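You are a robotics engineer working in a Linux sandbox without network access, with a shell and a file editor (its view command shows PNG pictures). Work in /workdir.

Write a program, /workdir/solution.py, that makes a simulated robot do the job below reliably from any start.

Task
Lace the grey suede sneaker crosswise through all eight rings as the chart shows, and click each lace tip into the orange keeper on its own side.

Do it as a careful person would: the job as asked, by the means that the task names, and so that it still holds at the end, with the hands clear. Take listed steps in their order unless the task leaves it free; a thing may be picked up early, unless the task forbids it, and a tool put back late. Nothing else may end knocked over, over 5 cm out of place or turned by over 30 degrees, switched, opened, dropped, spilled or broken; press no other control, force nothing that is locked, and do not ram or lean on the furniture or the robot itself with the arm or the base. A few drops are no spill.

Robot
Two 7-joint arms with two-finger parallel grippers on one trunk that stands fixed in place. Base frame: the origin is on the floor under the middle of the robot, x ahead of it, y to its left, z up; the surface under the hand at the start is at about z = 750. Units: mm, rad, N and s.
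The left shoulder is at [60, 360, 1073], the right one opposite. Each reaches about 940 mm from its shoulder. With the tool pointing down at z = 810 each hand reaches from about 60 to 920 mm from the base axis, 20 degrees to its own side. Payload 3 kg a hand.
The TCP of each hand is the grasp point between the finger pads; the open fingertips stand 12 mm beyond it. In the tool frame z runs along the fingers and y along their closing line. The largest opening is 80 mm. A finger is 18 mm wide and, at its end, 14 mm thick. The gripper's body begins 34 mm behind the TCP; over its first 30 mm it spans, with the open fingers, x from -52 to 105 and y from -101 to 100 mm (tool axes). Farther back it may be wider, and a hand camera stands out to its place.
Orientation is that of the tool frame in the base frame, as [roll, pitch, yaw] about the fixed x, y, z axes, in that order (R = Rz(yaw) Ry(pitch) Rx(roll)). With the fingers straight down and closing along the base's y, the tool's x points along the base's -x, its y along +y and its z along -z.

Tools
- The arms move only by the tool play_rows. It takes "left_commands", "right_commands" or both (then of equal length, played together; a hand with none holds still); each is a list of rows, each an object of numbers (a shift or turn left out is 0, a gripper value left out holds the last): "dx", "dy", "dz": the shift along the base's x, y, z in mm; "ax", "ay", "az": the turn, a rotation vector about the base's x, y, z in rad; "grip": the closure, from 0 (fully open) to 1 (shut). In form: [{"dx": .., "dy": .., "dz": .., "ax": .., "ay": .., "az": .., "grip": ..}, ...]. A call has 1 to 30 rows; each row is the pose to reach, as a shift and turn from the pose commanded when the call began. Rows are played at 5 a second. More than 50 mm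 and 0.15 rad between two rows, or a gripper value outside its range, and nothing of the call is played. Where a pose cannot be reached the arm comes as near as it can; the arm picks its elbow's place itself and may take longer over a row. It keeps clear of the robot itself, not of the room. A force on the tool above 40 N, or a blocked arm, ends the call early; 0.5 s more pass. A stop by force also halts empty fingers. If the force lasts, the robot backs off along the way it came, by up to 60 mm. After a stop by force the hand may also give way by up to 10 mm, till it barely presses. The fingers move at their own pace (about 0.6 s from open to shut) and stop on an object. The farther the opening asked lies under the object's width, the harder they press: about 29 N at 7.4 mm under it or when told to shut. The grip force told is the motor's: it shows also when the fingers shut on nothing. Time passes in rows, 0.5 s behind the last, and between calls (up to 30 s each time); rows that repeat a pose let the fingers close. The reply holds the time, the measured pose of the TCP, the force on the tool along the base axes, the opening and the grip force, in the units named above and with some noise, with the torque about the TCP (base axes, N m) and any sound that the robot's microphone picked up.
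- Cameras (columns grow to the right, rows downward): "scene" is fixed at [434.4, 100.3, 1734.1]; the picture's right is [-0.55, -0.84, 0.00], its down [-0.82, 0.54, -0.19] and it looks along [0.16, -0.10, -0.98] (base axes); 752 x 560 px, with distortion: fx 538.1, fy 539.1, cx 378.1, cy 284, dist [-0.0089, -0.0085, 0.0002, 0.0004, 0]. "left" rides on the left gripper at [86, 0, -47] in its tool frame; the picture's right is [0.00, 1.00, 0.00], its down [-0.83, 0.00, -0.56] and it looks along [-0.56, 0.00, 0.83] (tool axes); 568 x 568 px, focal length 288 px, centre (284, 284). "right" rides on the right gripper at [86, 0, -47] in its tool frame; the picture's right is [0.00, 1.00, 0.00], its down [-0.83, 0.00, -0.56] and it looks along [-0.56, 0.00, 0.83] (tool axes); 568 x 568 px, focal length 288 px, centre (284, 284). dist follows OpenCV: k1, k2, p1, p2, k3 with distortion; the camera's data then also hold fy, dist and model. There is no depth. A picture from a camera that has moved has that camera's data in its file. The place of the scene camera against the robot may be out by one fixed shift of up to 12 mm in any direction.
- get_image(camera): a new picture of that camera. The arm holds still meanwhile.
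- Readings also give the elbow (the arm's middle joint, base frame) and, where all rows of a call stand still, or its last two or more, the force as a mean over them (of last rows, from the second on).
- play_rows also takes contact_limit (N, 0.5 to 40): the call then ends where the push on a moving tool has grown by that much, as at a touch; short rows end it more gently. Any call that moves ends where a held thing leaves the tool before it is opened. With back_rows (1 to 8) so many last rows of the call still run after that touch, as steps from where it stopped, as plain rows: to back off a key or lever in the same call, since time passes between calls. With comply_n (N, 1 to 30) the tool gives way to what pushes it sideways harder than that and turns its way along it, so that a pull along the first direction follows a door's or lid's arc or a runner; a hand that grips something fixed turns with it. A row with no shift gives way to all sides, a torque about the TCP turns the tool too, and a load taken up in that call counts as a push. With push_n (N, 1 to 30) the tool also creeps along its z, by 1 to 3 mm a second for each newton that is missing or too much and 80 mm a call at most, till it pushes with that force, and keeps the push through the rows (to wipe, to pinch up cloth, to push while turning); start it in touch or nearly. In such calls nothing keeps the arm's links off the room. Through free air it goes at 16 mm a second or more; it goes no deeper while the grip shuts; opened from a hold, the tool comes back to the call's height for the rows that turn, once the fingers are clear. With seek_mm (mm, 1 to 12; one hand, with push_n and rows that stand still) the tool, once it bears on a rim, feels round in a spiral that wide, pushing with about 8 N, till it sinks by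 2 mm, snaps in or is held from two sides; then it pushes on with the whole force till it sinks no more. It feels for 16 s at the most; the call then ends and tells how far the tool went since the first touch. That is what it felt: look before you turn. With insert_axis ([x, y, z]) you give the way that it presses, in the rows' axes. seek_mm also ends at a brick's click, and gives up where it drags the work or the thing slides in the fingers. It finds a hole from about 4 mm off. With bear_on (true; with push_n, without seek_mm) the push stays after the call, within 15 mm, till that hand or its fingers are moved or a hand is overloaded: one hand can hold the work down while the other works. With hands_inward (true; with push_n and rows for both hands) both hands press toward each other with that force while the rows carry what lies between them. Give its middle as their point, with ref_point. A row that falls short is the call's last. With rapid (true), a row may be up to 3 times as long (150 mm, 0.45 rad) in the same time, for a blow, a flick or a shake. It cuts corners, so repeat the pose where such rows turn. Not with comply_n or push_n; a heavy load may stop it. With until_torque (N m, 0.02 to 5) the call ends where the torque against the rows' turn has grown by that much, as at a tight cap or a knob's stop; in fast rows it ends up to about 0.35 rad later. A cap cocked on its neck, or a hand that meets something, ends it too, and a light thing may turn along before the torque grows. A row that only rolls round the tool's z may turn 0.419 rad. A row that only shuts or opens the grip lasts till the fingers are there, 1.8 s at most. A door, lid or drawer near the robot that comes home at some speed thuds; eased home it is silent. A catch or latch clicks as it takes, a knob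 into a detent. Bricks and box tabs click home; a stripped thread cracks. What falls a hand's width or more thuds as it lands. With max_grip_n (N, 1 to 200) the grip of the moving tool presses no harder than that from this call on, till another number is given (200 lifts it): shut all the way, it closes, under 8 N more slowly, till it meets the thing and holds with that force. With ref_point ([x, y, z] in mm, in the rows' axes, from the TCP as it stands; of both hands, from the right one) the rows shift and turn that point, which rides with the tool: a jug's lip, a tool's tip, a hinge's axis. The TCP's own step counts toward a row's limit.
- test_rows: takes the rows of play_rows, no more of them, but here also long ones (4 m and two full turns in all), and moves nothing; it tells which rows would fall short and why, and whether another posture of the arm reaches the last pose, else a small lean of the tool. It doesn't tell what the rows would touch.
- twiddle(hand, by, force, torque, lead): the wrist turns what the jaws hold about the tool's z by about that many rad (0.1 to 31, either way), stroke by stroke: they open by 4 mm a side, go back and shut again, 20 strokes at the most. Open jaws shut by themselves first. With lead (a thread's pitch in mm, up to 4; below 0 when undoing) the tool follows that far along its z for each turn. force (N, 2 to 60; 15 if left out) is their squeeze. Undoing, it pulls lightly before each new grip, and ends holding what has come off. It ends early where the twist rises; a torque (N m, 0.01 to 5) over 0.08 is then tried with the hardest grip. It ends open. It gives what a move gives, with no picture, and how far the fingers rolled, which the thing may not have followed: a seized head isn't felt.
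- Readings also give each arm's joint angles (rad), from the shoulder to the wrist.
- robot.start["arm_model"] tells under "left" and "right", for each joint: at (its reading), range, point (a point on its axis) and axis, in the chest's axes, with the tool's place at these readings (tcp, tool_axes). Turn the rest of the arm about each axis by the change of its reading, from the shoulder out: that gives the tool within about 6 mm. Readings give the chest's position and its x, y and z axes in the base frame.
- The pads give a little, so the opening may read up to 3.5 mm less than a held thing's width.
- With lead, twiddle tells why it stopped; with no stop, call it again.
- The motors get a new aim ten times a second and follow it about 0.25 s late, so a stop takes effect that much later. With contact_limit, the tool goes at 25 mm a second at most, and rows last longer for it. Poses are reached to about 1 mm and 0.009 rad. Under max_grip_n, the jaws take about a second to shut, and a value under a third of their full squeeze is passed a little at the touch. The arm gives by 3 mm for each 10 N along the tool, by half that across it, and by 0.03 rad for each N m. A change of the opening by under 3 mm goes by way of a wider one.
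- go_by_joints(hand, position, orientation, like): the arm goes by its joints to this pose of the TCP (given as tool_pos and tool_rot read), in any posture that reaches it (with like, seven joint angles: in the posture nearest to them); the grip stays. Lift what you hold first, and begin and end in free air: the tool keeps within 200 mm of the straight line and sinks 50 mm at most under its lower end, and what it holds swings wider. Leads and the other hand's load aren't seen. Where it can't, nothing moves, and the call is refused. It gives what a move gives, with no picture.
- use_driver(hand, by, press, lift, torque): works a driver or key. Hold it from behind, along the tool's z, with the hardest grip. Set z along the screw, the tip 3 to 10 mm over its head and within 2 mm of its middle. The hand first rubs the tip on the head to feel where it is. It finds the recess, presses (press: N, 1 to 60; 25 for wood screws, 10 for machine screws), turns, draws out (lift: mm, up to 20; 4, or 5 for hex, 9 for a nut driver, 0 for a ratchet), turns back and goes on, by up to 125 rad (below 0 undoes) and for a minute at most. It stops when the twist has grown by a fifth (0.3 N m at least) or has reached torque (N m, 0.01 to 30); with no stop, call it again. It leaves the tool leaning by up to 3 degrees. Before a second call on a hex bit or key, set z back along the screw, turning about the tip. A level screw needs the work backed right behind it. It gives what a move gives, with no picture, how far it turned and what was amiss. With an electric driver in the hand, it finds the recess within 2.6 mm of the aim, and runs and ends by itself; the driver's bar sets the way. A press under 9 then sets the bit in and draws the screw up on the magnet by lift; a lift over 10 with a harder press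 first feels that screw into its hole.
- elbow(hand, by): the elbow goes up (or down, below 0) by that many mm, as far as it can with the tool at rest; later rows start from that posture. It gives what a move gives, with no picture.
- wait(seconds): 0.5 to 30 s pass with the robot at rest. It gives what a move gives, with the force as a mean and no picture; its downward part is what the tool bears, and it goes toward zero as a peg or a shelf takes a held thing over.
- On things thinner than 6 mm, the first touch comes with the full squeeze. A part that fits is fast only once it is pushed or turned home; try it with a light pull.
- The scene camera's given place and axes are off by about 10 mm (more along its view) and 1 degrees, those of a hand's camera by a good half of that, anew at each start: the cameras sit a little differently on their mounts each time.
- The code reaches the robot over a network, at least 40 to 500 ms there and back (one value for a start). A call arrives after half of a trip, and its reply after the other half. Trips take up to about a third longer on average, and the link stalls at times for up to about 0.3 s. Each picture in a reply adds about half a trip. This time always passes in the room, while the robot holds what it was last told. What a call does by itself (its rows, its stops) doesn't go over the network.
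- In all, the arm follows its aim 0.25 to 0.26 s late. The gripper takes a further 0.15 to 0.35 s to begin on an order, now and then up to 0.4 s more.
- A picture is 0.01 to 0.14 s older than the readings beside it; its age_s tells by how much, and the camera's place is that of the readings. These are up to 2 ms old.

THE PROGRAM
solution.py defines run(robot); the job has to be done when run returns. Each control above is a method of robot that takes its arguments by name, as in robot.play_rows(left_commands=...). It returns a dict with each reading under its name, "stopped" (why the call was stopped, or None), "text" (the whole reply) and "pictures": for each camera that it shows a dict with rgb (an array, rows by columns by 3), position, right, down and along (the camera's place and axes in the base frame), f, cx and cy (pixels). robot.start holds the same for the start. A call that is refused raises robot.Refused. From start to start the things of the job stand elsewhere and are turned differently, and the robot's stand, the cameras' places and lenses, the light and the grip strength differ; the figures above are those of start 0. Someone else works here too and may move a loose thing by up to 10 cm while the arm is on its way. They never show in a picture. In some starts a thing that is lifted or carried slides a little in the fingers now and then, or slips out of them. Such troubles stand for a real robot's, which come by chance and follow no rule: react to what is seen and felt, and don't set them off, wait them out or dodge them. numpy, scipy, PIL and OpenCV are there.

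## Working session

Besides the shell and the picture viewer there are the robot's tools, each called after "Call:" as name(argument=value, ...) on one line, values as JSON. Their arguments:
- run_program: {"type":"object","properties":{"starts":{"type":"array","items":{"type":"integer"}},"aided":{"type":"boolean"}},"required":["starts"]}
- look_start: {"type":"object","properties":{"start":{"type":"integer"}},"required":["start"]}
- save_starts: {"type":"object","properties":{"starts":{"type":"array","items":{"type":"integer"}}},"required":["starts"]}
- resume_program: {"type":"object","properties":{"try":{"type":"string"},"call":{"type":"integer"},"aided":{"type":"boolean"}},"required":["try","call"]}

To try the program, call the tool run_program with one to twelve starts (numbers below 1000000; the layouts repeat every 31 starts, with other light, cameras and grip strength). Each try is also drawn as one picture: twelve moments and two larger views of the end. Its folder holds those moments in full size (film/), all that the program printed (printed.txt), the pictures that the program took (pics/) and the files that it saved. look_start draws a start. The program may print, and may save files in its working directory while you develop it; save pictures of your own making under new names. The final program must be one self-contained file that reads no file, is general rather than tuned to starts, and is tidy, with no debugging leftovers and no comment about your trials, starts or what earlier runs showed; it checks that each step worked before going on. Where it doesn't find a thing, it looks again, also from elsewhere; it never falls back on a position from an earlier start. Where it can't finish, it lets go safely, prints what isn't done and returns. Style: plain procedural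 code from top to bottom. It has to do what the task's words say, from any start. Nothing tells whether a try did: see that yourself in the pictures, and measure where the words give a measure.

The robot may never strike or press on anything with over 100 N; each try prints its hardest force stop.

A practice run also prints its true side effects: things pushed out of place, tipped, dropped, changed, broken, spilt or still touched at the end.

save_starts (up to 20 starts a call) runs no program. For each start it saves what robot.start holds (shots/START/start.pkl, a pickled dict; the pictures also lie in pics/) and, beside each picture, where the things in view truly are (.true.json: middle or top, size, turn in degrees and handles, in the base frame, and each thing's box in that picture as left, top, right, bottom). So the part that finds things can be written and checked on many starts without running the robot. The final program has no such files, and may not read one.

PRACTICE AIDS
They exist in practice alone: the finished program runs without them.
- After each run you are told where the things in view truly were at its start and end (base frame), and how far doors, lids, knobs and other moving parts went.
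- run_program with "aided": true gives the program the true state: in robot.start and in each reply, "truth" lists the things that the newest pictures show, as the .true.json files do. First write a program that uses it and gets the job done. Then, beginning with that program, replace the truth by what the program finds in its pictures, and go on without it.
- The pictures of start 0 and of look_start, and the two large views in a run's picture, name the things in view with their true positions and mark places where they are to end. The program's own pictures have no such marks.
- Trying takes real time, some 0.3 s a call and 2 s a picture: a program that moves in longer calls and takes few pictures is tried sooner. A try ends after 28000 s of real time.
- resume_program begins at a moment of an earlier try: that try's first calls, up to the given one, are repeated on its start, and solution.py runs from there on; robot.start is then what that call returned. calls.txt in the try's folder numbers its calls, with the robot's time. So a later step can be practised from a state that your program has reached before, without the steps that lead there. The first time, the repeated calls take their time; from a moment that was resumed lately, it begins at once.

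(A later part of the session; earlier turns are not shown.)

```bash
cd /workdir && cat p1.py
```

```text
"""Lace the sneaker criss-cross and click both lace tips into the keeper.

One arm does the work. All planning is in the shoe's frame: its origin lies on the table under
the middle of the keeper, with axes toward the heel, to the left of that, and up. Lengths are mm.
"""
import itertools
import re
from types import SimpleNamespace

import cv2
import numpy as np
from scipy import ndimage
from scipy.optimize import least_squares
from scipy.spatial.transform import Rotation

HEEL, LEFT, UP = np.eye(3)
FINGERS_DOWN = np.diag([1.0, -1.0, -1.0])

# The sneaker and its lace.
TABLE_HEIGHT = 750.0
TABLE_COLOUR = np.array([0.81, 1.0, 0.865], np.float32)
KEEPER = np.array([0.0, 0.0, 125.0])
HOLE_OFFSET, HOLE_DEPTH = 13.0, 10.0
ROWS = np.array([[-126.0, 28.0, 66.0],  # where the lace leaves the toe bar, then the four rings
                 [-103.2, 28.0, 80.7], [-77.1, 28.0, 90.5], [-51.1, 28.0, 99.1], [-25.1, 28.0, 105.4]])
OUTLINE_ALONG = (-197, -182, -155, -126, -103, -50, -20, 0, 55, 92, 110)
OUTLINE_HALF_WIDTH = (1, 35, 48, 54, 56, 53, 47, 46, 46, 36, 1)
OUTLINE_TOP = (20, 40, 54, 68, 78, 96, 105, 108, 110, 116, 116)
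TIP_LENGTH, TIP_RADIUS = 36.0, 2.5
END_LENGTH, ROW_LENGTH = 598.0, 68.0
SIDE_NAMES = {1: "left", -1: "right"}

# The robot.
PAD_HALF, FINGER_END, FINGER_THICKNESS = 9.0, 12.5, 14.0
CAMERA_MOUNT = np.array([86.0, 0.0, -47.0])
FLANGE_BACK, WRIST_OFFSET, WRIST_REACH = 207.0, 88.0, 705.0
TRAVEL_HEIGHT = 165.0
KEEPER_LEAN = 12.0
RING_DIP = 0.25
MOST_STEPS, MOST_MISHAPS = 90, 14


class Trouble(Exception):
    """A step did not go as planned."""


# ---------------------------------------------------------------- geometry

def unit(vector):
    return np.asarray(vector, float) / np.linalg.norm(vector)


def level(vector):
    return unit([vector[0], vector[1], 1e-9] * np.array([1, 1, 0]) + [1e-9, 0, 0])


def about(axis, degrees):
    return Rotation.from_rotvec(unit(axis) * np.radians(degrees)).as_matrix()


def hand_axes(ahead, fingers=-UP):
    """Tool axes with x along `ahead` and the fingers as nearly along `fingers` as that allows."""
    x = unit(ahead)
    z = unit(fingers - x * np.dot(fingers, x))
    return np.column_stack([x, np.cross(z, x), z])


def row_point(row, side):
    return ROWS[row] * [1, side, 1]


def hole_point(side):
    return KEEPER + side * HOLE_OFFSET * LEFT


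def make_tip(nose, axis):
    axis = unit(axis)
    return SimpleNamespace(nose=nose, axis=axis, middle=nose - TIP_LENGTH / 2 * axis, rear=nose - TIP_LENGTH * axis)


def grid(*ranges):
    return np.array(list(itertools.product(*ranges)), float)


def shoe_height(points):
    along, across = points[..., 0], np.abs(points[..., 1])
    half = np.interp(along, OUTLINE_ALONG, OUTLINE_HALF_WIDTH, left=1e-3, right=1e-3)
    height = np.interp(along, OUTLINE_ALONG, OUTLINE_TOP) * np.clip(1 - (across / half) ** 4, 0, 1) ** 0.4
    for u, v, z in ROWS[1:]:
        height = np.where((abs(along - u) < 9) & (abs(across - v) < 3), z + 9, height)
    return np.where((abs(along) < 10) & (across < 24), KEEPER[2], height)


BODY = np.vstack([grid((-8, 0, 8), range(-100, 101, 5), (-34,)),
                  grid((-18, 18), range(-90, 91, 5), (-34,)),
                  grid((-26, 26), range(-100, 101, 5), (-46,)),
                  grid((-52, -42), range(-20, 21, 5), (-48, -85)),
                  grid((45, 60, 75, 90, 105), range(-20, 21, 5), (-40,)),
                  grid((105,), range(-20, 21, 5), (-75,))])


def body_room(position, axes, margin):
    """The least height of the hand's body over the table and the shoe, were it out by `margin` to a side."""
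    points = position + BODY @ axes.T
    return np.min([points[:, 2] - shoe_height(points + shift) for shift in (margin * LEFT, -margin * LEFT)])


def body_is_clear(position, axes, margin=1.0):
    """Whether the hand's body stays off the table, the shoe and the chart behind the heel."""
    points = position + BODY @ axes.T
    return body_room(position, axes, margin) > margin / 2 and np.all(points[:, 0] + 0.6 * abs(points[:, 1]) < 200)


# ---------------------------------------------------------------- moving the arm

def pose(job):
    position = np.array(job.reading[job.hand + "_tool_pos"], float)
    axes = Rotation.from_euler("xyz", job.reading[job.hand + "_tool_rot"]).as_matrix()
    return job.axes.T @ (position - job.origin), job.axes.T @ axes


def shoulder(job):
    return job.axes.T @ (job.shoulder - job.origin)


def lean_and_yaw(job, position, axes):
    """Split an orientation into its lean and its yaw, and tell how far the wrist is from its stops.

    The last joint cannot turn all the way round, so yaw is counted from the middle of its gap.
    """
    lean = np.cross(-UP, axes[:, 2])
    lean *= np.arctan2(np.linalg.norm(lean), -axes[2, 2]) / max(np.linalg.norm(lean), 1e-9)
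    ahead = Rotation.from_rotvec(-lean).apply(axes[:, 0])
    outward = position - shoulder(job)
    gap = np.arctan2(outward[1], outward[0]) + np.radians(-45 if job.hand == "left" else 52)
    turned = (np.arctan2(ahead[1], ahead[0]) - gap) % (2 * np.pi)
    return lean, gap + turned, np.degrees(min(turned, 2 * np.pi - turned))


def wrist_distance(job, position, axes):
    flange = position - FLANGE_BACK * axes[:, 2] - shoulder(job)
    along = flange @ axes[:, 2]
    return np.hypot(along, np.linalg.norm(flange - along * axes[:, 2]) - WRIST_OFFSET)


def in_reach(job, position, axes):
    return wrist_distance(job, position, axes) < WRIST_REACH and lean_and_yaw(job, position, axes)[2] > 20


def brought_in_reach(job, position, axes):
    while wrist_distance(job, position, axes) > WRIST_REACH:
        position = position + 5 * level(shoulder(job) - position)
    return position


def easy_axes(job, position, ahead, margin):
    """The hand pointing down, its camera as nearly toward `ahead` as keeps the last joint off its stops."""
    choices = [hand_axes(about(UP, turn) @ level(ahead)) for turn in sorted(range(-90, 91, 10), key=abs)]
    return next(axes for axes in choices if lean_and_yaw(job, position, axes)[2] > margin)


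def listen(job, reading):
    job.heard += " ".join(re.findall(r"^heard:(.*)", reading["text"], re.MULTILINE))
    return reading


def is_latched(job):
    """A tip snaps as its hole takes it, and pops if it comes loose again."""
    return re.findall("snap|click|pop", job.heard)[-1:] in (["snap"], ["click"])


def play(job, rows, **options):
    job.reading = listen(job, job.robot.play_rows(**{job.hand + "_commands": rows}, **options))
    return job.reading["stopped"]


def jaw_width(job):
    return job.reading[job.hand + "_grip_width"]


def holds_tip(job):
    return 2.6 < jaw_width(job) < 6


def holds_lace(job):
    return 0.7 < jaw_width(job) < 16


def set_opening(job, width):
    play(job, [{"grip": 1 - width / 80}])


def plan_path(job, stops, step):
    position, axes = pose(job)
    path = []
    for target, target_axes in stops:
        lean, yaw, _ = lean_and_yaw(job, position, axes)
        target_lean, target_yaw, _ = lean_and_yaw(job, target, target_axes)
        turn = abs(target_yaw - yaw) + np.linalg.norm(target_lean - lean)
        count = int(np.ceil(max(np.linalg.norm(target - position) / step, turn / 0.125, 1)))
        for t in np.arange(1, count + 1) / count:
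            tilted = Rotation.from_rotvec(lean + t * (target_lean - lean)).as_matrix()
            turned = about(UP, np.degrees(yaw + t * (target_yaw - yaw)))
            path.append((position + t * (target - position), tilted @ turned @ FINGERS_DOWN))
        position, axes = target, target_axes
    return path + path[-1:]


def travel(job, *stops, step=35.0, opening=None, may_stop=False, **options):
    """Move through the given (position, axes) poses; returns whether a touch ended the move early."""
    path = plan_path(job, stops, step)
    while path:
        position, axes = pose(job)
        rows, reached, last = [], [0], np.zeros(6)
        while reached[-1] < len(path) and len(rows) < 30:
            target, target_axes = path[reached[-1]]
            row = np.r_[job.axes @ (target - position), job.axes @ Rotation.from_matrix(target_axes @ axes.T).as_rotvec()]
            if rows and np.linalg.norm(row[3:]) > 2.6:
                break
            parts = np.ceil(max(np.linalg.norm((row - last)[:3]) / 48, np.linalg.norm((row - last)[3:]) / 0.145, 1))
            last = last + (row - last) / parts
            rows.append(dict(zip(("dx", "dy", "dz", "ax", "ay", "az"), map(float, last))))
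            reached.append(reached[-1] + int(parts == 1))
        if opening is not None:
            rows[0]["grip"], opening = 1 - opening / 80, None
        stopped = play(job, rows, **options) or ""
        if job.held is not None and not holds_tip(job):
            raise Trouble("the tip slipped out of the fingers")
        if "left the tool" in stopped:
            played = re.search(r"row (\d+)", stopped)
            path = path[reached[min(int(played.group(1)), len(rows)) if played else 1]:]
        elif stopped and may_stop:
            return True
        elif stopped:
            raise Trouble(f"the arm was stopped: {stopped}")
        elif np.linalg.norm(pose(job)[0] - position - job.axes.T @ last[:3]) > 25:
            raise Trouble("a pose was out of reach")
        else:
            path = path[reached[-1]:]
    return False


def settle(job, position, axes, point=np.zeros(3), tolerance=0.9):
    """Repeat a pose until the given point of the tool is where it should be."""
    for _ in range(4):
        now, now_axes = pose(job)
        miss = np.linalg.norm(now + now_axes @ point - position - axes @ point)
        if miss < tolerance or miss < 3 and np.linalg.norm(job.reading[job.hand + "_force"]) > 3:
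            break
        travel(job, (position, axes))
    if miss > 3:
        raise Trouble("the arm does not reach its pose")


def hop(job, position, axes, opening=None, height=None):
    """Go to a pose by way of a height at which the hand clears the shoe."""
    height = height or job.travel_height
    now, now_axes = pose(job)
    stops = [(position, axes)]
    if position[2] < height:
        stops.insert(0, (brought_in_reach(job, np.r_[position[:2], height], axes), axes))
    if now[2] < height - 10:
        stops.insert(0, (brought_in_reach(job, np.r_[now[:2], height], now_axes), now_axes))
    travel(job, *stops, opening=opening)


def unwind_shoulder(job):
    """Where the first and third joints have wound against each other, they cost reach: turn them back, well above the shoe."""
    angles = job.reading[job.hand + "_joint angles"]
    if min(abs(angles[0]), abs(angles[2])) > 0.9 and angles[0] * angles[2] < 0:
        place = np.array([-60.0, 0.0, 340.0])
        hop(job, place, hand_axes(level(shoulder(job) - place)))
        job.reading = job.robot.go_by_joints(hand=job.hand, position=list(job.reading[job.hand + "_tool_pos"]),
                                             orientation=list(job.reading[job.hand + "_tool_rot"]), like=[0.3, 0.4, 0, 1.6, 0, 1.2, 0])


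# ---------------------------------------------------------------- pictures

def white_balance(picture):
    """The gains that take out a camera's colour cast; the greenest wide patch in its picture is the table."""
    colours = cv2.GaussianBlur(picture["rgb"].astype(np.float32), (0, 0), 3) + 1
    red, green, blue = colours.transpose(2, 0, 1)
    greenness = np.where(green > 25, green / np.sqrt(red * blue), 0)
    table = abs(greenness - np.percentile(greenness, 95)) < 0.05
    return TABLE_COLOUR / np.median(colours[table] / green[table, None], axis=0)


def as_view(job, reading, camera):
    picture = reading["pictures"][camera]
    axes = job.axes.T @ np.column_stack([picture["right"], picture["down"], picture["along"]])
    red, green, blue = cv2.GaussianBlur(picture["rgb"] * job.gains[camera], (0, 0), 0.6).transpose(2, 0, 1)
    return SimpleNamespace(red=red, green=green, blue=blue, axes=axes,
                           position=job.axes.T @ (np.array(picture["position"], float) - job.origin),
                           focal=np.array([picture["f"], picture.get("fy", picture["f"])], float),
                           centre=np.array([picture["cx"], picture["cy"]], float) - 0.5)


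def remounted(view, mount):
    """The view as seen from where the hand camera truly sits: a shift and a turn in its own axes."""
    axes = view.axes @ Rotation.from_rotvec(mount[3:]).as_matrix()
    return SimpleNamespace(**{**vars(view), "position": view.position + view.axes @ mount[:3], "axes": axes})


def look(job):
    return remounted(as_view(job, listen(job, job.robot.get_image(camera=job.hand)), job.hand), job.mount)


def project(view, points):
    seen = (np.asarray(points, float) - view.position) @ view.axes
    return seen[..., :2] / np.maximum(seen[..., 2:], 1e-3) * view.focal + view.centre


def pixels_per_mm(view, point):
    return view.focal[0] / max((point - view.position) @ view.axes[:, 2], 20.0)


def ray(view, pixel):
    return unit(view.axes @ np.r_[(pixel - view.centre) / view.focal, 1.0])


def at_height(view, pixel, height):
    direction = ray(view, pixel)
    return view.position + direction * (height - view.position[2]) / min(direction[2], -1e-3)


def sample(view, image, points, outside=0.0):
    pixels = project(view, points)
    return ndimage.map_coordinates(image.astype(np.float32), [pixels[..., 1], pixels[..., 0]], order=1, cval=outside)


def orange_mask(view):
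    return (view.red > 1.55 * view.green) & (view.red > 2 * view.blue) & (view.green > 0.9 * view.blue) & (view.red > 45)


def table_mask(view):
    return (view.green > 1.08 * view.red + 1) & (view.green > 0.93 * view.blue) & (view.green > 18)


def brass_mask(view, yellow=0.27):
    return (view.red - view.blue > yellow * view.red + 3) & (view.green > 0.68 * view.red) & (view.green < 1.2 * view.red)


# ---------------------------------------------------------------- finding the shoe

def move_frame(job, shift, degrees):
    turn = about(UP, degrees)
    job.origin, job.axes = job.origin + job.axes @ shift, job.axes @ turn
    for end in job.ends.values():
        end.tip = make_tip(turn.T @ (end.tip.nose - shift), turn.T @ end.tip.axis)


def spot_shoe(view):
    """Rough place and direction of the shoe: an orange block with the shoe's colours around it."""
    orange, table = orange_mask(view), table_mask(view)
    if table.mean() < 0.03:
        return None
    dark = (np.maximum(view.red, view.green) < 0.75 * np.median(view.green[table])) & ~table
    wood = (view.red > 1.1 * view.green) & (view.green > 1.1 * view.blue) & ~orange
    tongue = grid(range(-114, -24, 6), range(-24, 25, 6), (0,))
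    tongue[:, 2] = 103 + 0.3 * tongue[:, 0]
    parts = [(dark, tongue), (dark, grid(range(-186, -162, 6), range(-18, 19, 6), (42,))),
             (wood, grid(range(36, 76, 6), range(-10, 11, 5), (75,))),
             (table, grid(range(-194, 107, 15), (-125, -105, 105, 125), (0,))),
             (~table, grid(range(-164, -43, 8), (-44, 44), (25,)))]
    angles = np.arange(-180, 180, 2)
    turns = np.array([about(UP, angle).T for angle in angles])
    count, _, stats, centres = cv2.connectedComponentsWithStats(orange.astype(np.uint8))
    best, best_score = None, 0.68
    for i in range(1, count):
        keeper = at_height(view, centres[i], KEEPER[2] - 4)
        if 450 < stats[i, 4] / pixels_per_mm(view, keeper) ** 2 < 5000:
            foot = keeper * [1, 1, 0]
            scores = np.mean([sample(view, mask, foot + points @ turns).mean(1) for mask, points in parts], axis=0)
            if scores.max() > best_score:
                best, best_score = (foot, angles[scores.argmax()]), scores.max()
    return best


def keeper_holes(view):
    """Pixels of the keeper's two holes, from right to left, or None."""
    count, labels, stats, centres = cv2.connectedComponentsWithStats(orange_mask(view).astype(np.uint8))
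    scale = pixels_per_mm(view, KEEPER)
    redness = view.red - (view.green + view.blue) / 2
    for i in range(1, count):
        if not 400 < stats[i, 4] / scale ** 2 < 6000:
            continue
        if np.linalg.norm(at_height(view, centres[i], KEEPER[2]) - KEEPER) > 130:
            continue
        gaps, gap_count = ndimage.label(ndimage.binary_fill_holes(labels == i) & (labels != i))
        holes = []
        for gap in (gaps == j + 1 for j in range(gap_count)):
            if 15 < gap.sum() / scale ** 2 < 110 and redness[gap].min() < 0.3 * np.median(redness[labels == i]):
                near = ndimage.binary_dilation(gap, np.ones((5, 5)))
                orange = np.median(redness[ndimage.binary_dilation(near, np.ones((3, 3))) & ~near])
                weight = np.clip((0.8 * orange - redness) / (0.6 * orange), 0, 1) * near
                holes.append(np.array(ndimage.center_of_mass(weight)[::-1]))
        holes.sort(key=lambda pixel: at_height(view, pixel, KEEPER[2])[1])
        if len(holes) == 2:
            span = np.linalg.norm(at_height(view, holes[1], KEEPER[2]) - at_height(view, holes[0], KEEPER[2]))
            if abs(span - 2 * HOLE_OFFSET) < 5:
                return np.array(holes)
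    return None


def last_hole(view, side):
    """Pixel of the one hole still open, or None: a dark or shining dot with orange most of the way round, as lace may cross it."""
    orange, scale = orange_mask(view), pixels_per_mm(view, KEEPER)
    if not orange.any():
        return None
    circle = np.array([5.5 * about(UP, angle) @ HEEL for angle in range(0, 360, 15)])
    outside = grid((-6, 0, 6), (side * 24,), (0,))
    dark = np.maximum(view.red, view.green) < 0.45 * np.median(view.red[orange])
    for mask, least, most in ((dark, 8, 40), (~orange, 27, 70)):
        _, _, stats, centres = cv2.connectedComponentsWithStats(mask.astype(np.uint8), connectivity=4)
        for i in np.flatnonzero((stats[:, 4] > least * scale ** 2) & (stats[:, 4] < most * scale ** 2)):
            place = at_height(view, centres[i], KEEPER[2])
            ringed = sample(view, orange, place + circle).mean() > 0.6 and sample(view, orange, place + outside).mean() < 0.3
            if ringed and np.linalg.norm(place - KEEPER) < 130:
                return centres[i:i + 1]
    return None


def view_keeper(job, yaw=0, pitch=0, roll=0, back=130, aside=0, above=230):
    """Look down at the keeper, with the camera on the robot's side of the hand when yaw is 0."""
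    upright = hand_axes(about(UP, yaw) @ level(shoulder(job)))
    axes = upright @ about([0, 1, 0], -pitch) @ about([1, 0, 0], roll)
    camera = KEEPER + upright @ [back, aside, -above]
    hop(job, brought_in_reach(job, camera - axes @ CAMERA_MOUNT, axes), axes, opening=80)
    return look(job)


def fit_keeper(sightings, height_spread):
    """Shift and turn of the keeper, and of the camera on its mount, that explain the holes seen; and the worst miss in pixels."""
    def misfit(x):
        holes = KEEPER + x[:3] + np.outer([-HOLE_OFFSET, HOLE_OFFSET], about(UP, x[3]) @ LEFT)
        errors = [(project(remounted(view, x[4:]), holes) - pixels).ravel() for view, pixels in sightings]
        return np.r_[np.concatenate(errors), 0.15 * np.r_[x[4:7] / 5, x[7:] / 0.01, x[2] / height_spread]]
    fit = least_squares(misfit, np.zeros(10), x_scale="jac")
    return fit.x, np.abs(fit.fun[:-7]).max()


def find_shoe(job):
    """Put the frame roughly on the shoe if it is plainly off it, from the hand camera or else from the scene camera."""
    for back, aside, above in ((150, 0, 260), (200, 120, 330), (200, -120, 330)):
        found = spot_shoe(view_keeper(job, back=back, aside=aside, above=above))
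        if found:
            break
    else:
        park(job, job.hand)
        found = spot_shoe(as_view(job, job.robot.get_image(camera="scene"), "scene"))
    if not found:
        raise Trouble("the sneaker is not to be seen")
    if np.linalg.norm(found[0]) > 12 or abs(found[1]) > 6:
        move_frame(job, *found)


def calibrate(job):
    """Measure the keeper's holes from all round: that gives the shoe's frame and the camera's mount."""
    way = 1 if job.hand == "left" else -1
    stations = [(0, 25, 0, 110, 0, 120), (65 * way, 0, 20 * way, 70, -40 * way, 140), (65 * way, 0, 0, 70, 0, 130),
                (0, 0, 0, 130, 0, 210), (-65 * way, 0, -20 * way, 70, 40 * way, 140), (-65 * way, 0, 0, 70, 0, 130),
                (-110 * way, 0, 0, 70, 0, 140)]
    for _ in range(3):
        job.mount = np.zeros(6)
        find_shoe(job)
        views = [view_keeper(job, *station) for station in stations]
        sightings = [(view, pixels) for view in views if (pixels := keeper_holes(view)) is not None]
        if len(sightings) >= 6:
            fit, worst = fit_keeper(sightings, height_spread=5)
            if abs(fit[2]) < 2.5:
                # The pictures bear out the given height of the table, which is the finer measure.
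                fit, worst = fit_keeper(sightings, height_spread=0.1)
            if worst < 1.5:
                job.mount = fit[4:]
                return move_frame(job, fit[:3], fit[3])
    raise Trouble("the keeper could not be measured")


def park(job, hand):
    """Draw an arm back beside its shoulder, clear of the table and of the other arm."""
    arm = SimpleNamespace(**{**vars(job), "hand": hand, "shoulder": shoulder_place(job.robot, hand)})
    place = arm.shoulder + [270, 160 if hand == "left" else -160, 80]
    hop(arm, job.axes.T @ (place - job.origin), job.axes.T @ hand_axes([-1, 0, 0]), height=300)
    job.reading = arm.reading


def shoulder_place(robot, hand):
    chest = np.array(robot.start["chest position"], float)
    return chest + np.array(robot.start["arm_model"][hand]["point"][0]) @ np.array(robot.start["chest axes"])


def choose_arm(job):
    """Find the shoe in the scene picture, choose the arm for it and draw the other one back."""
    found = spot_shoe(as_view(job, job.robot.start, "scene"))
    if not found:
        park(job, "left")
        park(job, "right")
        found = spot_shoe(as_view(job, job.robot.get_image(camera="scene"), "scene"))
    if not found:
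        raise Trouble("the sneaker is not to be seen")
    move_frame(job, *found)
    left, right = (np.linalg.norm((shoulder_place(job.robot, hand) - job.origin)[:2]) for hand in ("left", "right"))
    job.hand = "left" if left < max(815, right) else "right"
    job.shoulder = shoulder_place(job.robot, job.hand)
    park(job, "right" if job.hand == "left" else "left")
```

```bash
cd /workdir && cat p2.py
```

```text
def follow_shoe(job, view):
    """Put the frame back on the shoe if this view shows that it has shifted; returns by how much."""
    open_sides = [side for side in (-1, 1) if not job.ends[side].clicked]
    pixels = keeper_holes(view) if len(open_sides) == 2 else last_hole(view, *open_sides)
    if pixels is None:
        return np.inf
    holes = np.array([at_height(view, pixel, KEEPER[2]) for pixel in pixels])
    shift = np.mean(holes - [hole_point(side) for side in open_sides], axis=0)
    turn = np.arctan2(holes[0, 0] - holes[-1, 0], holes[-1, 1] - holes[0, 1])
    moved = max(np.linalg.norm(shift), np.linalg.norm(shift + turn * ROWS[1, 0] * LEFT))
    if moved > 1.0:
        move_frame(job, shift, np.degrees(turn))
    return moved


def measure_shoe(job):
    """Look at the keeper from several sides until the frame is seen to sit on the shoe; only roughly if a hole is covered."""
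    for attempt, yaw in enumerate((0, 35, -35, 0, 35, -35)):
        if attempt == 3:
            find_shoe(job)
        if follow_shoe(job, view_keeper(job, yaw, 0, 0, 60, 0, 140)) < 4:
            break


# ---------------------------------------------------------------- finding a tip

def brass_marks(view, near):
    """The two end pixels of each slim brass mark that has a tip's size at about that point's distance.

    The stricter colours part a tip from wood, cardboard or reflected light that it touches;
    two patches in line may be one tip with lace across it.
    """
    scale = pixels_per_mm(view, near)
    disc = cv2.getStructuringElement(cv2.MORPH_ELLIPSE, (int(5 * scale) | 1,) * 2)
    keeper = ndimage.binary_dilation(ndimage.binary_opening(orange_mask(view)), np.ones((3, 3)))
    marks = []
    for yellow in (0.27, 0.33, 0.39, 0.45):
        mask = cv2.morphologyEx((brass_mask(view, yellow) & ~keeper).astype(np.uint8), cv2.MORPH_CLOSE, disc) * ~keeper
        _, labels, stats, centres = cv2.connectedComponentsWithStats(mask)
        areas = stats[:, 4] / scale ** 2
        halves = itertools.combinations(np.flatnonzero((areas > 15) & (areas < 130)), 2)
        patches = [[i] for i in np.flatnonzero((areas > 45) & (areas < 520))]
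        patches += [[i, j] for i, j in halves if areas[i] + areas[j] > 45 and np.linalg.norm(centres[i] - centres[j]) < 30 * scale]
        for patch in patches:
            pixels = np.argwhere(np.isin(labels, patch))[:, ::-1]
            middle = pixels.mean(0)
            spreads, directions = np.linalg.eigh(np.cov(pixels.T))
            along = (pixels - middle) @ directions[:, 1]
            mark = middle + np.outer([along.min(), along.max()], directions[:, 1])
            known = any(min(abs(mark - other).max(), abs(mark - other[::-1]).max()) < 2 * scale for other in marks)
            if 2.6 < np.sqrt(12 * spreads[0]) / scale < 9.5 and 12 < np.ptp(along) / scale < 60 and not known:
                marks.append(mark)
    return marks


def crossing(views, pixels):
    """The point nearest to the rays through one pixel of each view, and by how much they miss it."""
    across = [np.eye(3) - np.outer(d, d) for d in map(ray, views, pixels)]
    point = np.linalg.solve(sum(across), sum(a @ view.position for a, view in zip(across, views)))
    return point, sum(np.linalg.norm(a @ (point - view.position)) for a, view in zip(across, views))


def whiteness_beyond(views, end, outward):
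    sideways = unit(np.cross(outward, end - views[0].position))
    points = end + np.array([[a * outward + b * sideways for b in (-2, 0, 2)] for a in (3, 5, 7)])
    return np.mean([np.log(sample(view, np.minimum(view.red, view.blue), points).max(1) + 5) for view in views])


def yellowness(views, points):
    return np.mean([np.median(sample(view, ~orange_mask(view) * (view.red - view.blue) / (view.red + 5), points)) for view in views])


def tip_from_marks(views, marks, heading):
    """The tip whose ends lie at these pixels of the two views, or None; the lace tells its rear from its nose."""
    (nose, nose_miss), (rear, rear_miss) = (crossing(views, pair) for pair in zip(*marks))
    if max(nose_miss, rear_miss) > 3.5 or not 19 < np.linalg.norm(nose - rear) < 42 or not -5 < min(nose[2], rear[2]) < 160:
        return None
    line, beyond = np.linspace(nose, rear, 14)[1:-1], np.outer([4, 6, 8, 10], unit(nose - rear))
    beside, yellow = 6 * level(np.cross(nose - rear, UP)), yellowness(views, line)
    runs_on = min(yellowness(views, nose + beyond), yellowness(views, rear - beyond)) > 0.4 * yellow
    if yellow < 0.34 or runs_on or max(yellowness(views, line + beside), yellowness(views, line - beside)) > 0.65 * yellow:
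        return None
    if max(nose[2], rear[2]) < 10:
        heights = [max((point[2] + TIP_RADIUS) / 2, TIP_RADIUS) for point in (nose, rear)]
        nose, rear = (at_height(views[1], pixel, height) for pixel, height in zip(marks[1], heights))
    axis = unit(nose - rear)
    if whiteness_beyond(views, nose, axis) - whiteness_beyond(views, rear, -axis) > 0.35 * axis @ heading:
        nose, rear, axis = rear, nose, -axis
    slant = abs(unit(rear - (views[0].position + views[1].position) / 2) @ axis)
    length = np.linalg.norm(nose - rear) - TIP_RADIUS * slant / max(np.sqrt(1 - slant ** 2), 0.5)
    tip = make_tip(nose - np.clip(length - TIP_LENGTH, -2, 2) / 2 * axis, axis)
    tip.views, tip.length, tip.misfit = views, length, abs(length - TIP_LENGTH) + nose_miss + rear_miss
    return tip


def tips_in(views, near, heading):
    """The tips that both views show, each from the pair of marks that fits it best."""
    pairs = itertools.product(*(brass_marks(view, near) for view in views), (1, -1))
    found = [tip_from_marks(views, (first, second[::order]), heading) for first, second, order in pairs]
    tips = []
    for tip in sorted(filter(None, found), key=lambda tip: tip.misfit):
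        if tip.misfit < 14 and all(np.linalg.norm(tip.middle - better.middle) > 14 for better in tips):
            tips.append(tip)
    return tips


def hovering(job, position):
    """The position, raised as far as the half-open hand needs to pass over the shoe and a tip standing in the keeper."""
    height = shoe_height(position + grid(range(-28, 29, 2), range(-28, 29, 2), (0,))).max() + 24
    if any(end.clicked for end in job.ends.values()):
        height = max(height, np.interp(np.linalg.norm(position[:2]), (60, 70, 125, 135), (180, 128, 128, 0)))
    return np.r_[position[:2], max(position[2], height)]


def tips_near(job, place, heading, ahead):
    """Take two pictures side by side over a place and return the tips there."""
    centre = np.r_[place[:2], max(100.0, place[2] + 48)]
    axes = easy_axes(job, centre, ahead, 25)
    offsets, views = [axes @ [-25, aside, 0] for aside in (-30, 30)], []
    for offset in offsets:
        centre = brought_in_reach(job, centre + offset, axes) - offset
    if jaw_width(job) > 35:
        set_opening(job, 30)
    for offset in sorted(offsets, key=lambda offset: offset @ (centre - pose(job)[0])):
        position = hovering(job, centre + offset)
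        now, now_axes = pose(job)
        if views or np.linalg.norm((position - now)[:2]) < 70 and now_axes[:, 0] @ axes[:, 0] > 0.8:
            height = max(min(now[2], hovering(job, now * [1, 1, 0])[2]), position[2])
            travel(job, (np.r_[now[:2], max(now[2], height)], now_axes), (np.r_[position[:2], height], axes), (position, axes))
        else:
            hop(job, position, axes, opening=30)
        views.append(look(job))
    return tips_in(views, place, heading)


def survey_marks(job):
    """Survey the shoe and the table round it; yields the place and direction of each brass mark."""
    axes = hand_axes(level(shoulder(job)))
    for along, across in ((-90, 0), (-90, -170), (-90, 170), (-250, 0), (20, -110), (20, 110)):
        hop(job, brought_in_reach(job, np.array([along, across, 290.0]), axes), axes, opening=80)
        view = look(job)
        found = []
        for mark in brass_marks(view, view.position * [1, 1, 0] + [0, 0, 30] - 100 * axes[:, 0]):
            heights = np.arange(130.0, 0.0, -2.0)
            line = np.array([at_height(view, mark.mean(0), height) for height in heights])
            height = heights[np.argmax(heights <= shoe_height(line) + 3)]
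            first, second = (at_height(view, pixel, height) for pixel in mark)
            middle = (first + second) / 2
            known = any(np.linalg.norm(middle - place) < 20 for place, _ in found)
            if np.linalg.norm(middle) < END_LENGTH and np.linalg.norm(first - second) < 60 and not known:
                found.append((middle, unit(second - first)))
        yield found


def own_tip(job, end, tips):
    """Of the tips seen, the one that belongs to this end of the lace."""
    def distance(tip, other):
        return np.linalg.norm(tip.middle - other.middle)

    other = job.ends[-end.home]
    around = grid(range(-30, 31, 10), range(-30, 31, 10), (0,))
    tips = [tip for tip in tips if tip.middle[2] < shoe_height(tip.middle + around).max() + 30]
    if other.clicked:
        tips = [tip for tip in tips if distance(tip, other.tip) > 15]
    else:
        others = min(tips, key=lambda tip: distance(tip, other.tip) - min(distance(tip, end.tip), 70), default=None)
        if others and distance(others, other.tip) < min(70, distance(others, end.tip)):
            other.tip = others
            tips = [tip for tip in tips if distance(tip, others) > 6]
    tips = [tip for tip in tips if np.linalg.norm(tip.rear - row_point(end.rings, end.side)) < free_length(end) + ROW_LENGTH]
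    return min(tips, key=lambda tip: distance(tip, end.tip), default=None)


def search_tip(job, end):
    """Look everywhere for this end's tip; None if it is hidden."""
    for found in survey_marks(job):
        for place, direction in sorted(found, key=lambda mark: np.linalg.norm(mark[0] - end.tip.middle))[:3]:
            outward = direction * np.sign(direction[1] * place[1] + 1e-9)
            tip = own_tip(job, end, tips_near(job, place, np.zeros(3), outward))
            if tip:
                return tip
    return None


def straightened(tip, side):
    """Where the tip of a laced end comes to rest, once the springy lace has pushed it as far from the last ring as it goes."""
    ring = row_point(4, side) * [1, 1, 0]
    along, across, _ = (tip.nose - ring) * [1, side, 1]
    outward = about(UP, -side * np.clip(np.degrees(np.arctan2(along, across)), -66, 10)) @ (side * LEFT)
    return make_tip(ring + (END_LENGTH - 4 * ROW_LENGTH + 12) * outward + TIP_RADIUS * UP, outward)


def find_tip(job, end):
    """Look at this end's tip until it is seen to lie still; search if it is not where it was left. None if it stays unseen."""
    turns, searched = [0, 0, 50, -50], False
    for _ in range(14):
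        guess = straightened(end.tip, end.side) if is_laced(end) and len(turns) % 2 else end.tip
        ahead = about(UP, turns[0] + 180 * is_due_for_keeper(job, end)) @ guess.axis
        tip = own_tip(job, end, tips_near(job, guess.middle, guess.axis, ahead))
        if not tip:
            turns.pop(0)
        if not turns and not searched:
            measure_shoe(job)
            tip, searched = search_tip(job, end), True
        if tip:
            moved = max(np.linalg.norm(tip.nose - end.tip.nose), np.linalg.norm(tip.rear - end.tip.rear))
            end.tip, turns = tip, [turns[0] if turns else 0, 0, 50, -50]
            if moved < 2.5:
                return tip
        if not turns:
            break
    return None


def lies_on_table(tip):
    return max(tip.nose[2], tip.rear[2]) < 6.5 and tip.length > 31


def lies_in_ring(tip, row, side):
    ring = row_point(row, side)
    if side * tip.axis[1] < 0.4:
        return False
    out = (tip.nose[1] - ring[1]) / tip.axis[1]
    return 8 < out < TIP_LENGTH + 4 and np.linalg.norm(tip.nose - out * tip.axis - ring) < 6.5


# ---------------------------------------------------------------- taking and laying down a tip

def finger_points(opening):
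    across = np.r_[opening / 2:opening / 2 + FINGER_THICKNESS + 1:2]
    return grid(range(-9, 10, 3), np.r_[-across, across], (FINGER_END,))


def blocked_share(tip, position, axes, opening):
    """How much of the table under and between the fingers is covered by anything but this tip."""
    points = position + grid(range(-10, 11, 2), np.arange(-17.5 - opening / 2, 17.6 + opening / 2), (FINGER_END,)) @ axes.T
    points[:, 2] = 2
    beside = abs((points - tip.rear) @ np.cross(UP, level(tip.axis)))
    points = points[beside > 5.5 + 0.3 * np.maximum((tip.rear - points) @ tip.axis, 0)]
    return 1 - np.mean(np.max([sample(view, table_mask(view), points) for view in tip.views], axis=0))


def rear_grasp_pose(tip, upright, yaw=0):
    """For threading, the nose points toward the camera; to be stood upright, away from it."""
    heading = about(UP, yaw) @ level(tip.axis)
    if upright:
        axes = hand_axes(-heading) @ about([0, 1, 0], -KEEPER_LEAN)
        touch, corner = tip.rear + 2.5 * tip.axis, [PAD_HALF, 0, FINGER_END]
    else:
        axes = hand_axes(heading)
        touch, corner = tip.rear + 3.0 * tip.axis, [0, 0, FINGER_END]
    return np.r_[touch[:2], -1.0] - axes @ corner, axes


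def plan_rear_grasp(job, tip, upright):
    if not lies_on_table(tip):
        return None
    for yaw, opening in itertools.product((0, 8, -8) if upright else (0, 10, -10, 18, -18, 24, -24, 30, -30), (22, 17, 13)):
        position, axes = rear_grasp_pose(tip, upright, yaw)
        opening += abs(yaw) / 3
        if in_reach(job, position, axes) and body_is_clear(position, axes) and blocked_share(tip, position, axes, opening) < 0.02:
            return position, axes, opening
    return None


def plan_any_grasp(job, tip, misses):
    """The grasp with most room for the fingers, however the tip lies, or None; misses shift it along the tip."""
    best, least, favoured = None, np.inf, (5, 18, 30)[misses // 2 % 3]
    leans = (0, 18, 35) if tip.middle[2] < 8 else (0,)
    for lean, from_nose, yaw, roll in itertools.product(leans, (1, 5, 12, 18, 25, 32), range(-180, 180, 15), (0, -15, 15)):
        slope = np.clip(np.degrees(np.arcsin(tip.axis[2])) * np.cos(np.radians(yaw)), -20, 20)
        axes = hand_axes(about(UP, yaw) @ level(tip.axis)) @ about([0, 1, 0], slope + lean) @ about([1, 0, 0], roll)
        askew = abs(axes[:, 1] @ tip.axis)
        if askew > 0.55 or lean and not 12 <= from_nose <= 25 + 7 * (abs(yaw) < 90):
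            continue
        opening = 12 + 20 * askew
        position = tip.nose - from_nose * tip.axis - 6.5 * axes[:, 2]
        fingers = position + finger_points(opening) @ axes.T
        sunk = max(np.max(shoe_height(fingers) - fingers[:, 2]), 0)
        cost = sunk + 6 * askew + abs(roll) / 15 + abs(from_nose - favoured) / 15 + abs(yaw) / 120
        if sunk < 14 and cost < least and in_reach(job, position, axes) and body_is_clear(position + sunk * UP, axes, margin=3):
            cost += 60 * blocked_share(tip, position, axes, opening) * (tip.middle[2] < 8)
< truncated lines 285-540 >
...* 2 - (height - ring[2]) ** 2, 0)))
        place = brought_in_reach(job, np.r_[(ring + outward * level(point - ring))[:2], height], axes)
        return place + max(10 - body_room(place, axes, 12), 0) * UP, axes

    spot = free_spot(job, end, ring, resting_distance(end) if laced else 140, make_tip(np.array([33.0, 0, 10]), HEEL), laced)
    pinch(job, end, holds_lace, *grasp)
    end.tip, end.entered, end.drawn = spot, False, laced or end.rings == 0
    foot = np.array([-70.0, end.side * 110, 0])
    travel(job, over(position, 140), over(foot, min(ring[2] + behind - 20, 520)), step=5, contact_limit=3.2, may_stop=True)
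    if not holds_lace(job):
        raise Trouble("the lace slipped out of the fingers")
    swung = hand_axes(level(spot.nose - ring)) @ hand_axes(level(position - ring)).T @ axes
    if laced and in_reach(job, over(spot.nose, 200)[0], swung):
        axes = swung
    position, _ = pose(job)
    behind = np.linalg.norm(position - ring) - 10
    hanging = free_length(end) + TIP_LENGTH - behind
    landing, _ = over(spot.nose, hanging)
    trail = 0 if laced else min(hanging, 135)
    away = landing + trail * level(heap_place(landing) - landing)
    stops = [over(position, min(position[2], hanging + 40)), (landing, axes),
             over(away, max(landing[2] - 0.8 * trail, 25)), over(away, 25)]
    travel(job, *stops, step=6, contact_limit=4, may_stop=True)
    if not laced:
        end.tip = make_tip(np.r_[landing[:2], TIP_RADIUS], level(landing - away))
    set_opening(job, 20)
    return True


# ---------------------------------------------------------------- lacing

def free_length(end):
    return END_LENGTH - ROW_LENGTH * end.rings


def is_laced(end):
    return end.rings == 4 and end.drawn


def is_due_for_keeper(job, end):
    return end.rings == 4 and is_laced(job.ends[-end.home])


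def resting_distance(end):
    """How far from its ring a tip is laid aside; a short end lies almost straight."""
    return free_length(end) - 60 if is_laced(end) else 170


def count_ring(end, change):
    end.rings, end.side, end.entered, end.drawn = end.rings + change, -end.side, False, False


def draw_out(job, end):
    """Take the nose that sticks out of a ring, draw the tip through its middle and lay it on the table."""
    tip, side = end.tip, -end.side
    ring = row_point(end.rings + 1, side)
    axes = hand_axes(side * LEFT, 0.25 * HEEL - UP) @ about([0, 1, 0], np.clip(np.degrees(tip.axis[2]), -17, 0))
    out = (tip.nose[1] - ring[1]) / tip.axis[1]
    clear = PAD_HALF + np.clip(out - 11, 3.5, 6) + (0, 2, -1.5)[end.misses % 3]
    pinch = tip.nose - out * tip.axis + max(clear, out - 5) * unit(tip.axis + axes[:, 0])
    position = pinch - 7 * axes[:, 2]
    upright = end.rings == 3 and is_laced(job.ends[-end.home])
    spot = free_spot(job, end, ring, 160 if upright else 105, in_hand(tip, position, axes), upright)
    grip_tip(job, end, position, axes, 12 + 2 * abs((tip.nose - pinch) @ axes[:, 1]), short=4.5)
    way = unit(side * LEFT + 0.22 * HEEL + 0.08 * UP)
    axes = hand_axes(way, 0.25 * HEEL - UP) @ hand_axes(job.held.axis, UP).T
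    out += 2
    for aside, above in ((0.8, 0.5), (3, 2), (-2, 2), (1, -2.5), (0.8, 0.5)):
        centre = ring + aside * HEEL + above * UP
        travel(job, holding(job, centre + (out + 2) * way, axes), step=3)
        if not travel(job, holding(job, centre + (TIP_LENGTH + 28) * way, axes), step=2.5, contact_limit=2.8, may_stop=True):
            break
        out = TIP_LENGTH - 6
    count_ring(end, 1)
    if upright:
        # Some slack lets the lace sag, out of the way of the hand that is to take the tip from the shoe's side.
        position, axes = laying_pose(job, job.held, spot)
        farther = brought_in_reach(job, position + 55 * level(spot.rear - ring) + ring[2] * UP, axes)
        travel(job, (farther, axes), step=6, contact_limit=3.5, may_stop=True)
    lay_down(job, end, spot)


def draw_slack(job, end, spare=0.0):
    """Lift the held tip until the lace is snug, or all but `spare`; if it comes out too long, it has missed its last ring."""
    ring, full = row_point(end.rings, end.side), free_length(end)
    position, axes = pose(job)
    foot = np.array([np.clip(position[0], -90, -40), end.side * 120.0, 0.0])

    def lifted(length, axes):
        return foot + UP * (ring[2] + np.sqrt(length ** 2 - np.sum((foot - ring)[:2] ** 2))) - axes @ job.held.rear, axes

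    for lean in range(0, 75, 5):
        top_axes = about(np.cross(level(foot - shoulder(job)), UP), lean) @ axes
        if wrist_distance(job, *lifted(full + 30 - spare, top_axes)) < WRIST_REACH - 10:
            break
    stops, length = [(brought_in_reach(job, np.r_[position[:2], 140.0], axes), axes)], 0.0
    for _ in range(5):
        stops.append(lifted(full - max(30, spare), top_axes))
        held_back = length < full - 30 and travel(job, *stops, step=5, contact_limit=3.5, may_stop=True)
        if not held_back and spare:
            return
        if not held_back and not travel(job, lifted(full + 30, top_axes), step=2, contact_limit=2.8, may_stop=True):
            return count_ring(end, -1)
        position, axes = pose(job)
        before, length = length, np.linalg.norm(position + axes @ job.held.rear - ring)
        if length > full - 10 or length > full - 50 and length < before + 2:
            return
        stops = [(np.r_[position[:2], max(position[2] - (15 if length > full - 50 else 40), 140)], axes)]
        travel(job, *stops, step=8)
    other = job.ends[-end.home]
    if other.side == end.side and not other.clicked:
        ring = row_point(other.rings, other.side)
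        if abs(np.linalg.norm(position + axes @ job.held.rear - ring) - free_length(other)) < 15:
            end.tip = other.tip
            lay_down(job, other, free_spot(job, other, ring, resting_distance(other), job.held, is_laced(other)), run_in=60)
            raise Trouble("the other end's tip was taken")
    if length < 200:
        raise Trouble("the lace is caught")


def seen_hold(job, view, gripped):
    """The held tip, slid along its own axis to where the camera sees its nose."""
    position, axes = pose(job)
    dome = gripped.nose - TIP_RADIUS * gripped.axis
    outline = dome + TIP_RADIUS * unit(np.cross(LEFT, dome - axes.T @ (view.position - position)))
    slides = np.arange(-12, 9, 0.25)
    points = outline + np.array([[slide * gripped.axis + aside * LEFT for aside in np.arange(-5, 5.1, 0.25)] for slide in slides])
    labels, _ = ndimage.label(sample(view, brass_mask(view), position + points @ axes.T) > 0.5)
    brass = labels == 1 + np.argmax(np.bincount(labels.ravel(), minlength=2)[1:])
    slide = max(slides[brass.sum(1) > 5], default=-np.inf)
    if abs(slide) > 7:
        raise Trouble("the tip has slid in the fingers")
    return make_tip(gripped.nose + 0.8 * slide * gripped.axis, gripped.axis)


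def survey_shoe(job, place, axes):
    """With a tip in hand, look down at the keeper until the frame is seen to sit on the shoe."""
    for nudge in (0 * HEEL, 0 * HEEL, 25 * HEEL, -15 * HEEL + 25 * axes[:, 0], 10 * HEEL - 30 * axes[:, 0]):
        travel(job, (brought_in_reach(job, place + nudge, axes), axes), step=15)
        if follow_shoe(job, look(job)) < 5:
            return
    raise Trouble("the keeper is not where it was")


def push_nose(job, centre, axes):
    """Push the held tip along its own axis through the middle of a ring; returns how far its nose got."""
    axis = axes @ job.held.axis
    out = min(17.5, job.held.nose[0] - PAD_HALF - 3.5)
    for _ in range(3):
        touched = travel(job, holding(job, centre + out * axis, axes), step=2.5, contact_limit=4, may_stop=True)
        position, now_axes = pose(job)
        depth = (position + now_axes @ job.held.nose - centre) @ axis
        if not touched or not 2.5 < depth <= 13:
            break
    return depth


def put_through(job, end):
    """Bring the held tip across the shoe and leave it balanced in the next ring, pushed in from the inside."""
    row, side, gripped = end.rings + 1, -end.side, job.held
    ring = row_point(row, side)
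    gap = (ROWS[row - 1, 0] + ring[0]) / 2
    fingers = (0.42 if row == 4 else 0.3) * HEEL - UP
    straight = hand_axes(side * LEFT + 0.05 * HEEL - RING_DIP * UP, fingers)
    aimed = hand_axes(side * LEFT + 0.18 * HEEL - RING_DIP * UP, fingers)
    across = hand_axes(level(straight[:, 0]))
    over = np.array([gap + 1, ring[1] - side * 3.5, ring[2] + 18])
    travel(job, (brought_in_reach(job, np.array([gap - 10, -side * 150, 215.0]), across), across), step=20)
    for higher in (0.0, 2.5, -2.0):
        survey_shoe(job, np.array([max(gap, -85), -side * 60, 205.0]), across)
        travel(job, holding(job, over - 60 * across[:, 0] + 12 * UP, straight), holding(job, over, straight), step=12)
        job.held = seen_hold(job, look(job), gripped)
        centre = ring - (1.0 if row == 4 else 0.0) * HEEL + higher * UP
        before = holding(job, centre - 3.8 * aimed @ job.held.axis, aimed)
        travel(job, holding(job, over, straight), step=4)
        if not travel(job, holding(job, over - 17 * UP, straight), before, step=3, contact_limit=6, may_stop=True):
            settle(job, *before, point=job.held.nose)
            if push_nose(job, centre, aimed) > 13:
                release(job, end, 9)
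                end.entered = True
                position, axes = pose(job)
                return travel(job, (position - 28 * axes[:, 2], axes), step=7)
            travel(job, before, step=4)
        position, axes = pose(job)
        travel(job, (position - 30 * axes[:, 2], axes), step=6)
    raise Trouble("the tip does not go through the ring")


# ---------------------------------------------------------------- the keeper

def keeper_axes(job, side):
    """The hand lying on its side with the held tip upright, turned as the wrist allows and so that its body has most room."""
    turns = range(-110, -19, 2) if job.hand == "right" else [*range(-80, -59, 2), *range(20, 81, 2)]
    choices = []
    for turn in turns:
        ahead = about(UP, turn) @ level(-shoulder(job))
        position, axes = holding(job, hole_point(side) - HOLE_DEPTH * UP, hand_axes(UP, ahead) @ hand_axes(-job.held.axis, UP).T)
        stretch = max(wrist_distance(job, position + 60 * UP, axes) - WRIST_REACH + 10, 0)
        over_other_hole = side * ahead[1] > 0.35
        choices.append((min(body_room(position, axes, 3), 30) - stretch - abs(abs(turn) - 60) / 20 - 1000 * over_other_hole, axes))
    return max(choices, key=lambda choice: choice[0])[1]


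def press_down(job, point, axes):
    """Press the held tip down into a point of the keeper, until it clicks or proves to stand on the top."""
    for beyond in (-3, 0.5, 2, 3.5, 5, 7):
        touched = travel(job, holding(job, point - (HOLE_DEPTH + beyond) * UP, axes), step=1.2, contact_limit=9, may_stop=True)
        if is_latched(job) or touched and beyond < 0:
            break


def feel_for_hole(job, hole, axes):
    """Try the upright tip on the hole and round it, until it clicks or has sunk in up to the fingers."""
    ahead = level(axes[:, 2])
    for along, across in ((0, 0), (2.2, 0), (-2.2, 0), (1, 2.3), (1, -2.3), (-1.3, 2.3), (-1.3, -2.3), (4.4, 0), (-4.4, 0), (-6.6, 0)):
        point = hole + along * ahead + across * np.cross(UP, ahead)
        above = holding(job, point + 4 * UP, axes)
        if not travel(job, above, step=5, contact_limit=9, may_stop=True):
            settle(job, *above, point=job.held.nose)
            press_down(job, point, axes)
        position, _ = pose(job)
        if is_latched(job) or position[2] < hole[2] + FINGER_END + 1:
            return
        travel(job, (np.r_[position[:2], max(position[2] + 6, above[0][2] + 2)], axes), step=5)
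    travel(job, holding(job, hole + 45 * UP, axes), step=6)
    raise Trouble("the tip does not go into the keeper")


def press_anew(job, end, axes):
    """Take a tip that stands loose in its hole farther up, and press it on down."""
    position, _ = pose(job)
    point = np.r_[end.tip.nose[:2], KEEPER[2]]
    higher = point + 20 * UP - 7 * level(axes[:, 2])
    travel(job, (np.r_[position[:2], higher[2]], axes), (higher, axes), step=2)
    close_softly(job)
    squeeze(job, holds_tip)
    position, now_axes = pose(job)
    job.held = make_tip(now_axes.T @ (point - (HOLE_DEPTH - 3) * UP - position), now_axes.T @ -UP)
    press_down(job, point, axes)


def click_in(job, end):
    """Stand the held tip upright and press it into the hole on its side, until it stays latched with the fingers open."""
    hole, axes = hole_point(end.home), keeper_axes(job, end.home)
    ahead = level(axes[:, 2])
    downward = hand_axes(ahead)
    travel(job, (brought_in_reach(job, np.array([-45, end.home * 120, 250.0]), downward), downward), step=20)
    survey_shoe(job, np.array([-20, 0, 235.0]) - 50 * downward[:, 0] + 15 * end.home * LEFT, downward)
    travel(job, holding(job, hole + 75 * UP - 30 * ahead, axes), holding(job, hole + 25 * UP, axes), step=12)
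    job.heard = ""
    feel_for_hole(job, hole, axes)
    release(job, end, 11)
    for _ in range(3):
        if not is_latched(job):
            press_anew(job, end, axes)
            release(job, end, 11)
    job.travel_height = TRAVEL_HEIGHT + 65
    position, axes = pose(job)
    back = position - 45 * axes[:, 2]
    travel(job, (back, axes), (back - 30 * ahead + 100 * UP, axes), step=8)
    end.clicked = is_latched(job)
    if not end.clicked:
        raise Trouble("the tip does not click into the keeper")


def stands_in_keeper(view, side):
    """Whether metal rises from that hole and turns into white lace at the height of a tip pushed home."""
    top = TIP_LENGTH - HOLE_DEPTH
    sideways = level(np.cross(UP, hole_point(side) - view.position))
    heights = np.arange(0.0, top + 5)
    points = np.array([[hole_point(side) + height * UP + aside * sideways for aside in range(-3, 4)] for height in heights])
    red, blue = sample(view, view.red, points), sample(view, view.blue, points)
    metal = ((blue < 0.6 * red) & (red > 25)).sum(1) >= 3
    lace = ((blue > 0.75 * red) & (blue > 0.75 * np.median(red[heights < 5]))).sum(1) >= 2
    return metal[heights < top - 9].mean() > 0.75 and lace[heights > top].mean() > 0.7


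def check_keeper(job):
    """Look at the keeper from several sides; a tip that is not seen in it is searched for, to be clicked in again."""
    unseen = list(job.ends.values())
    for yaw in (0, 40, -40, 75, -75):
        if unseen:
            view = view_keeper(job, yaw, 0, 0, 140, 0, 150)
            unseen = [end for end in unseen if not stands_in_keeper(view, end.home)]
    for end in unseen:
        tip = search_tip(job, end)
        if tip and np.linalg.norm(tip.middle - hole_point(end.home)) > 25:
            end.tip, end.clicked = tip, False
        else:
            print(f"The {SIDE_NAMES[end.home]} tip has clicked and lies nowhere else, but is not plainly seen in the keeper.")
```

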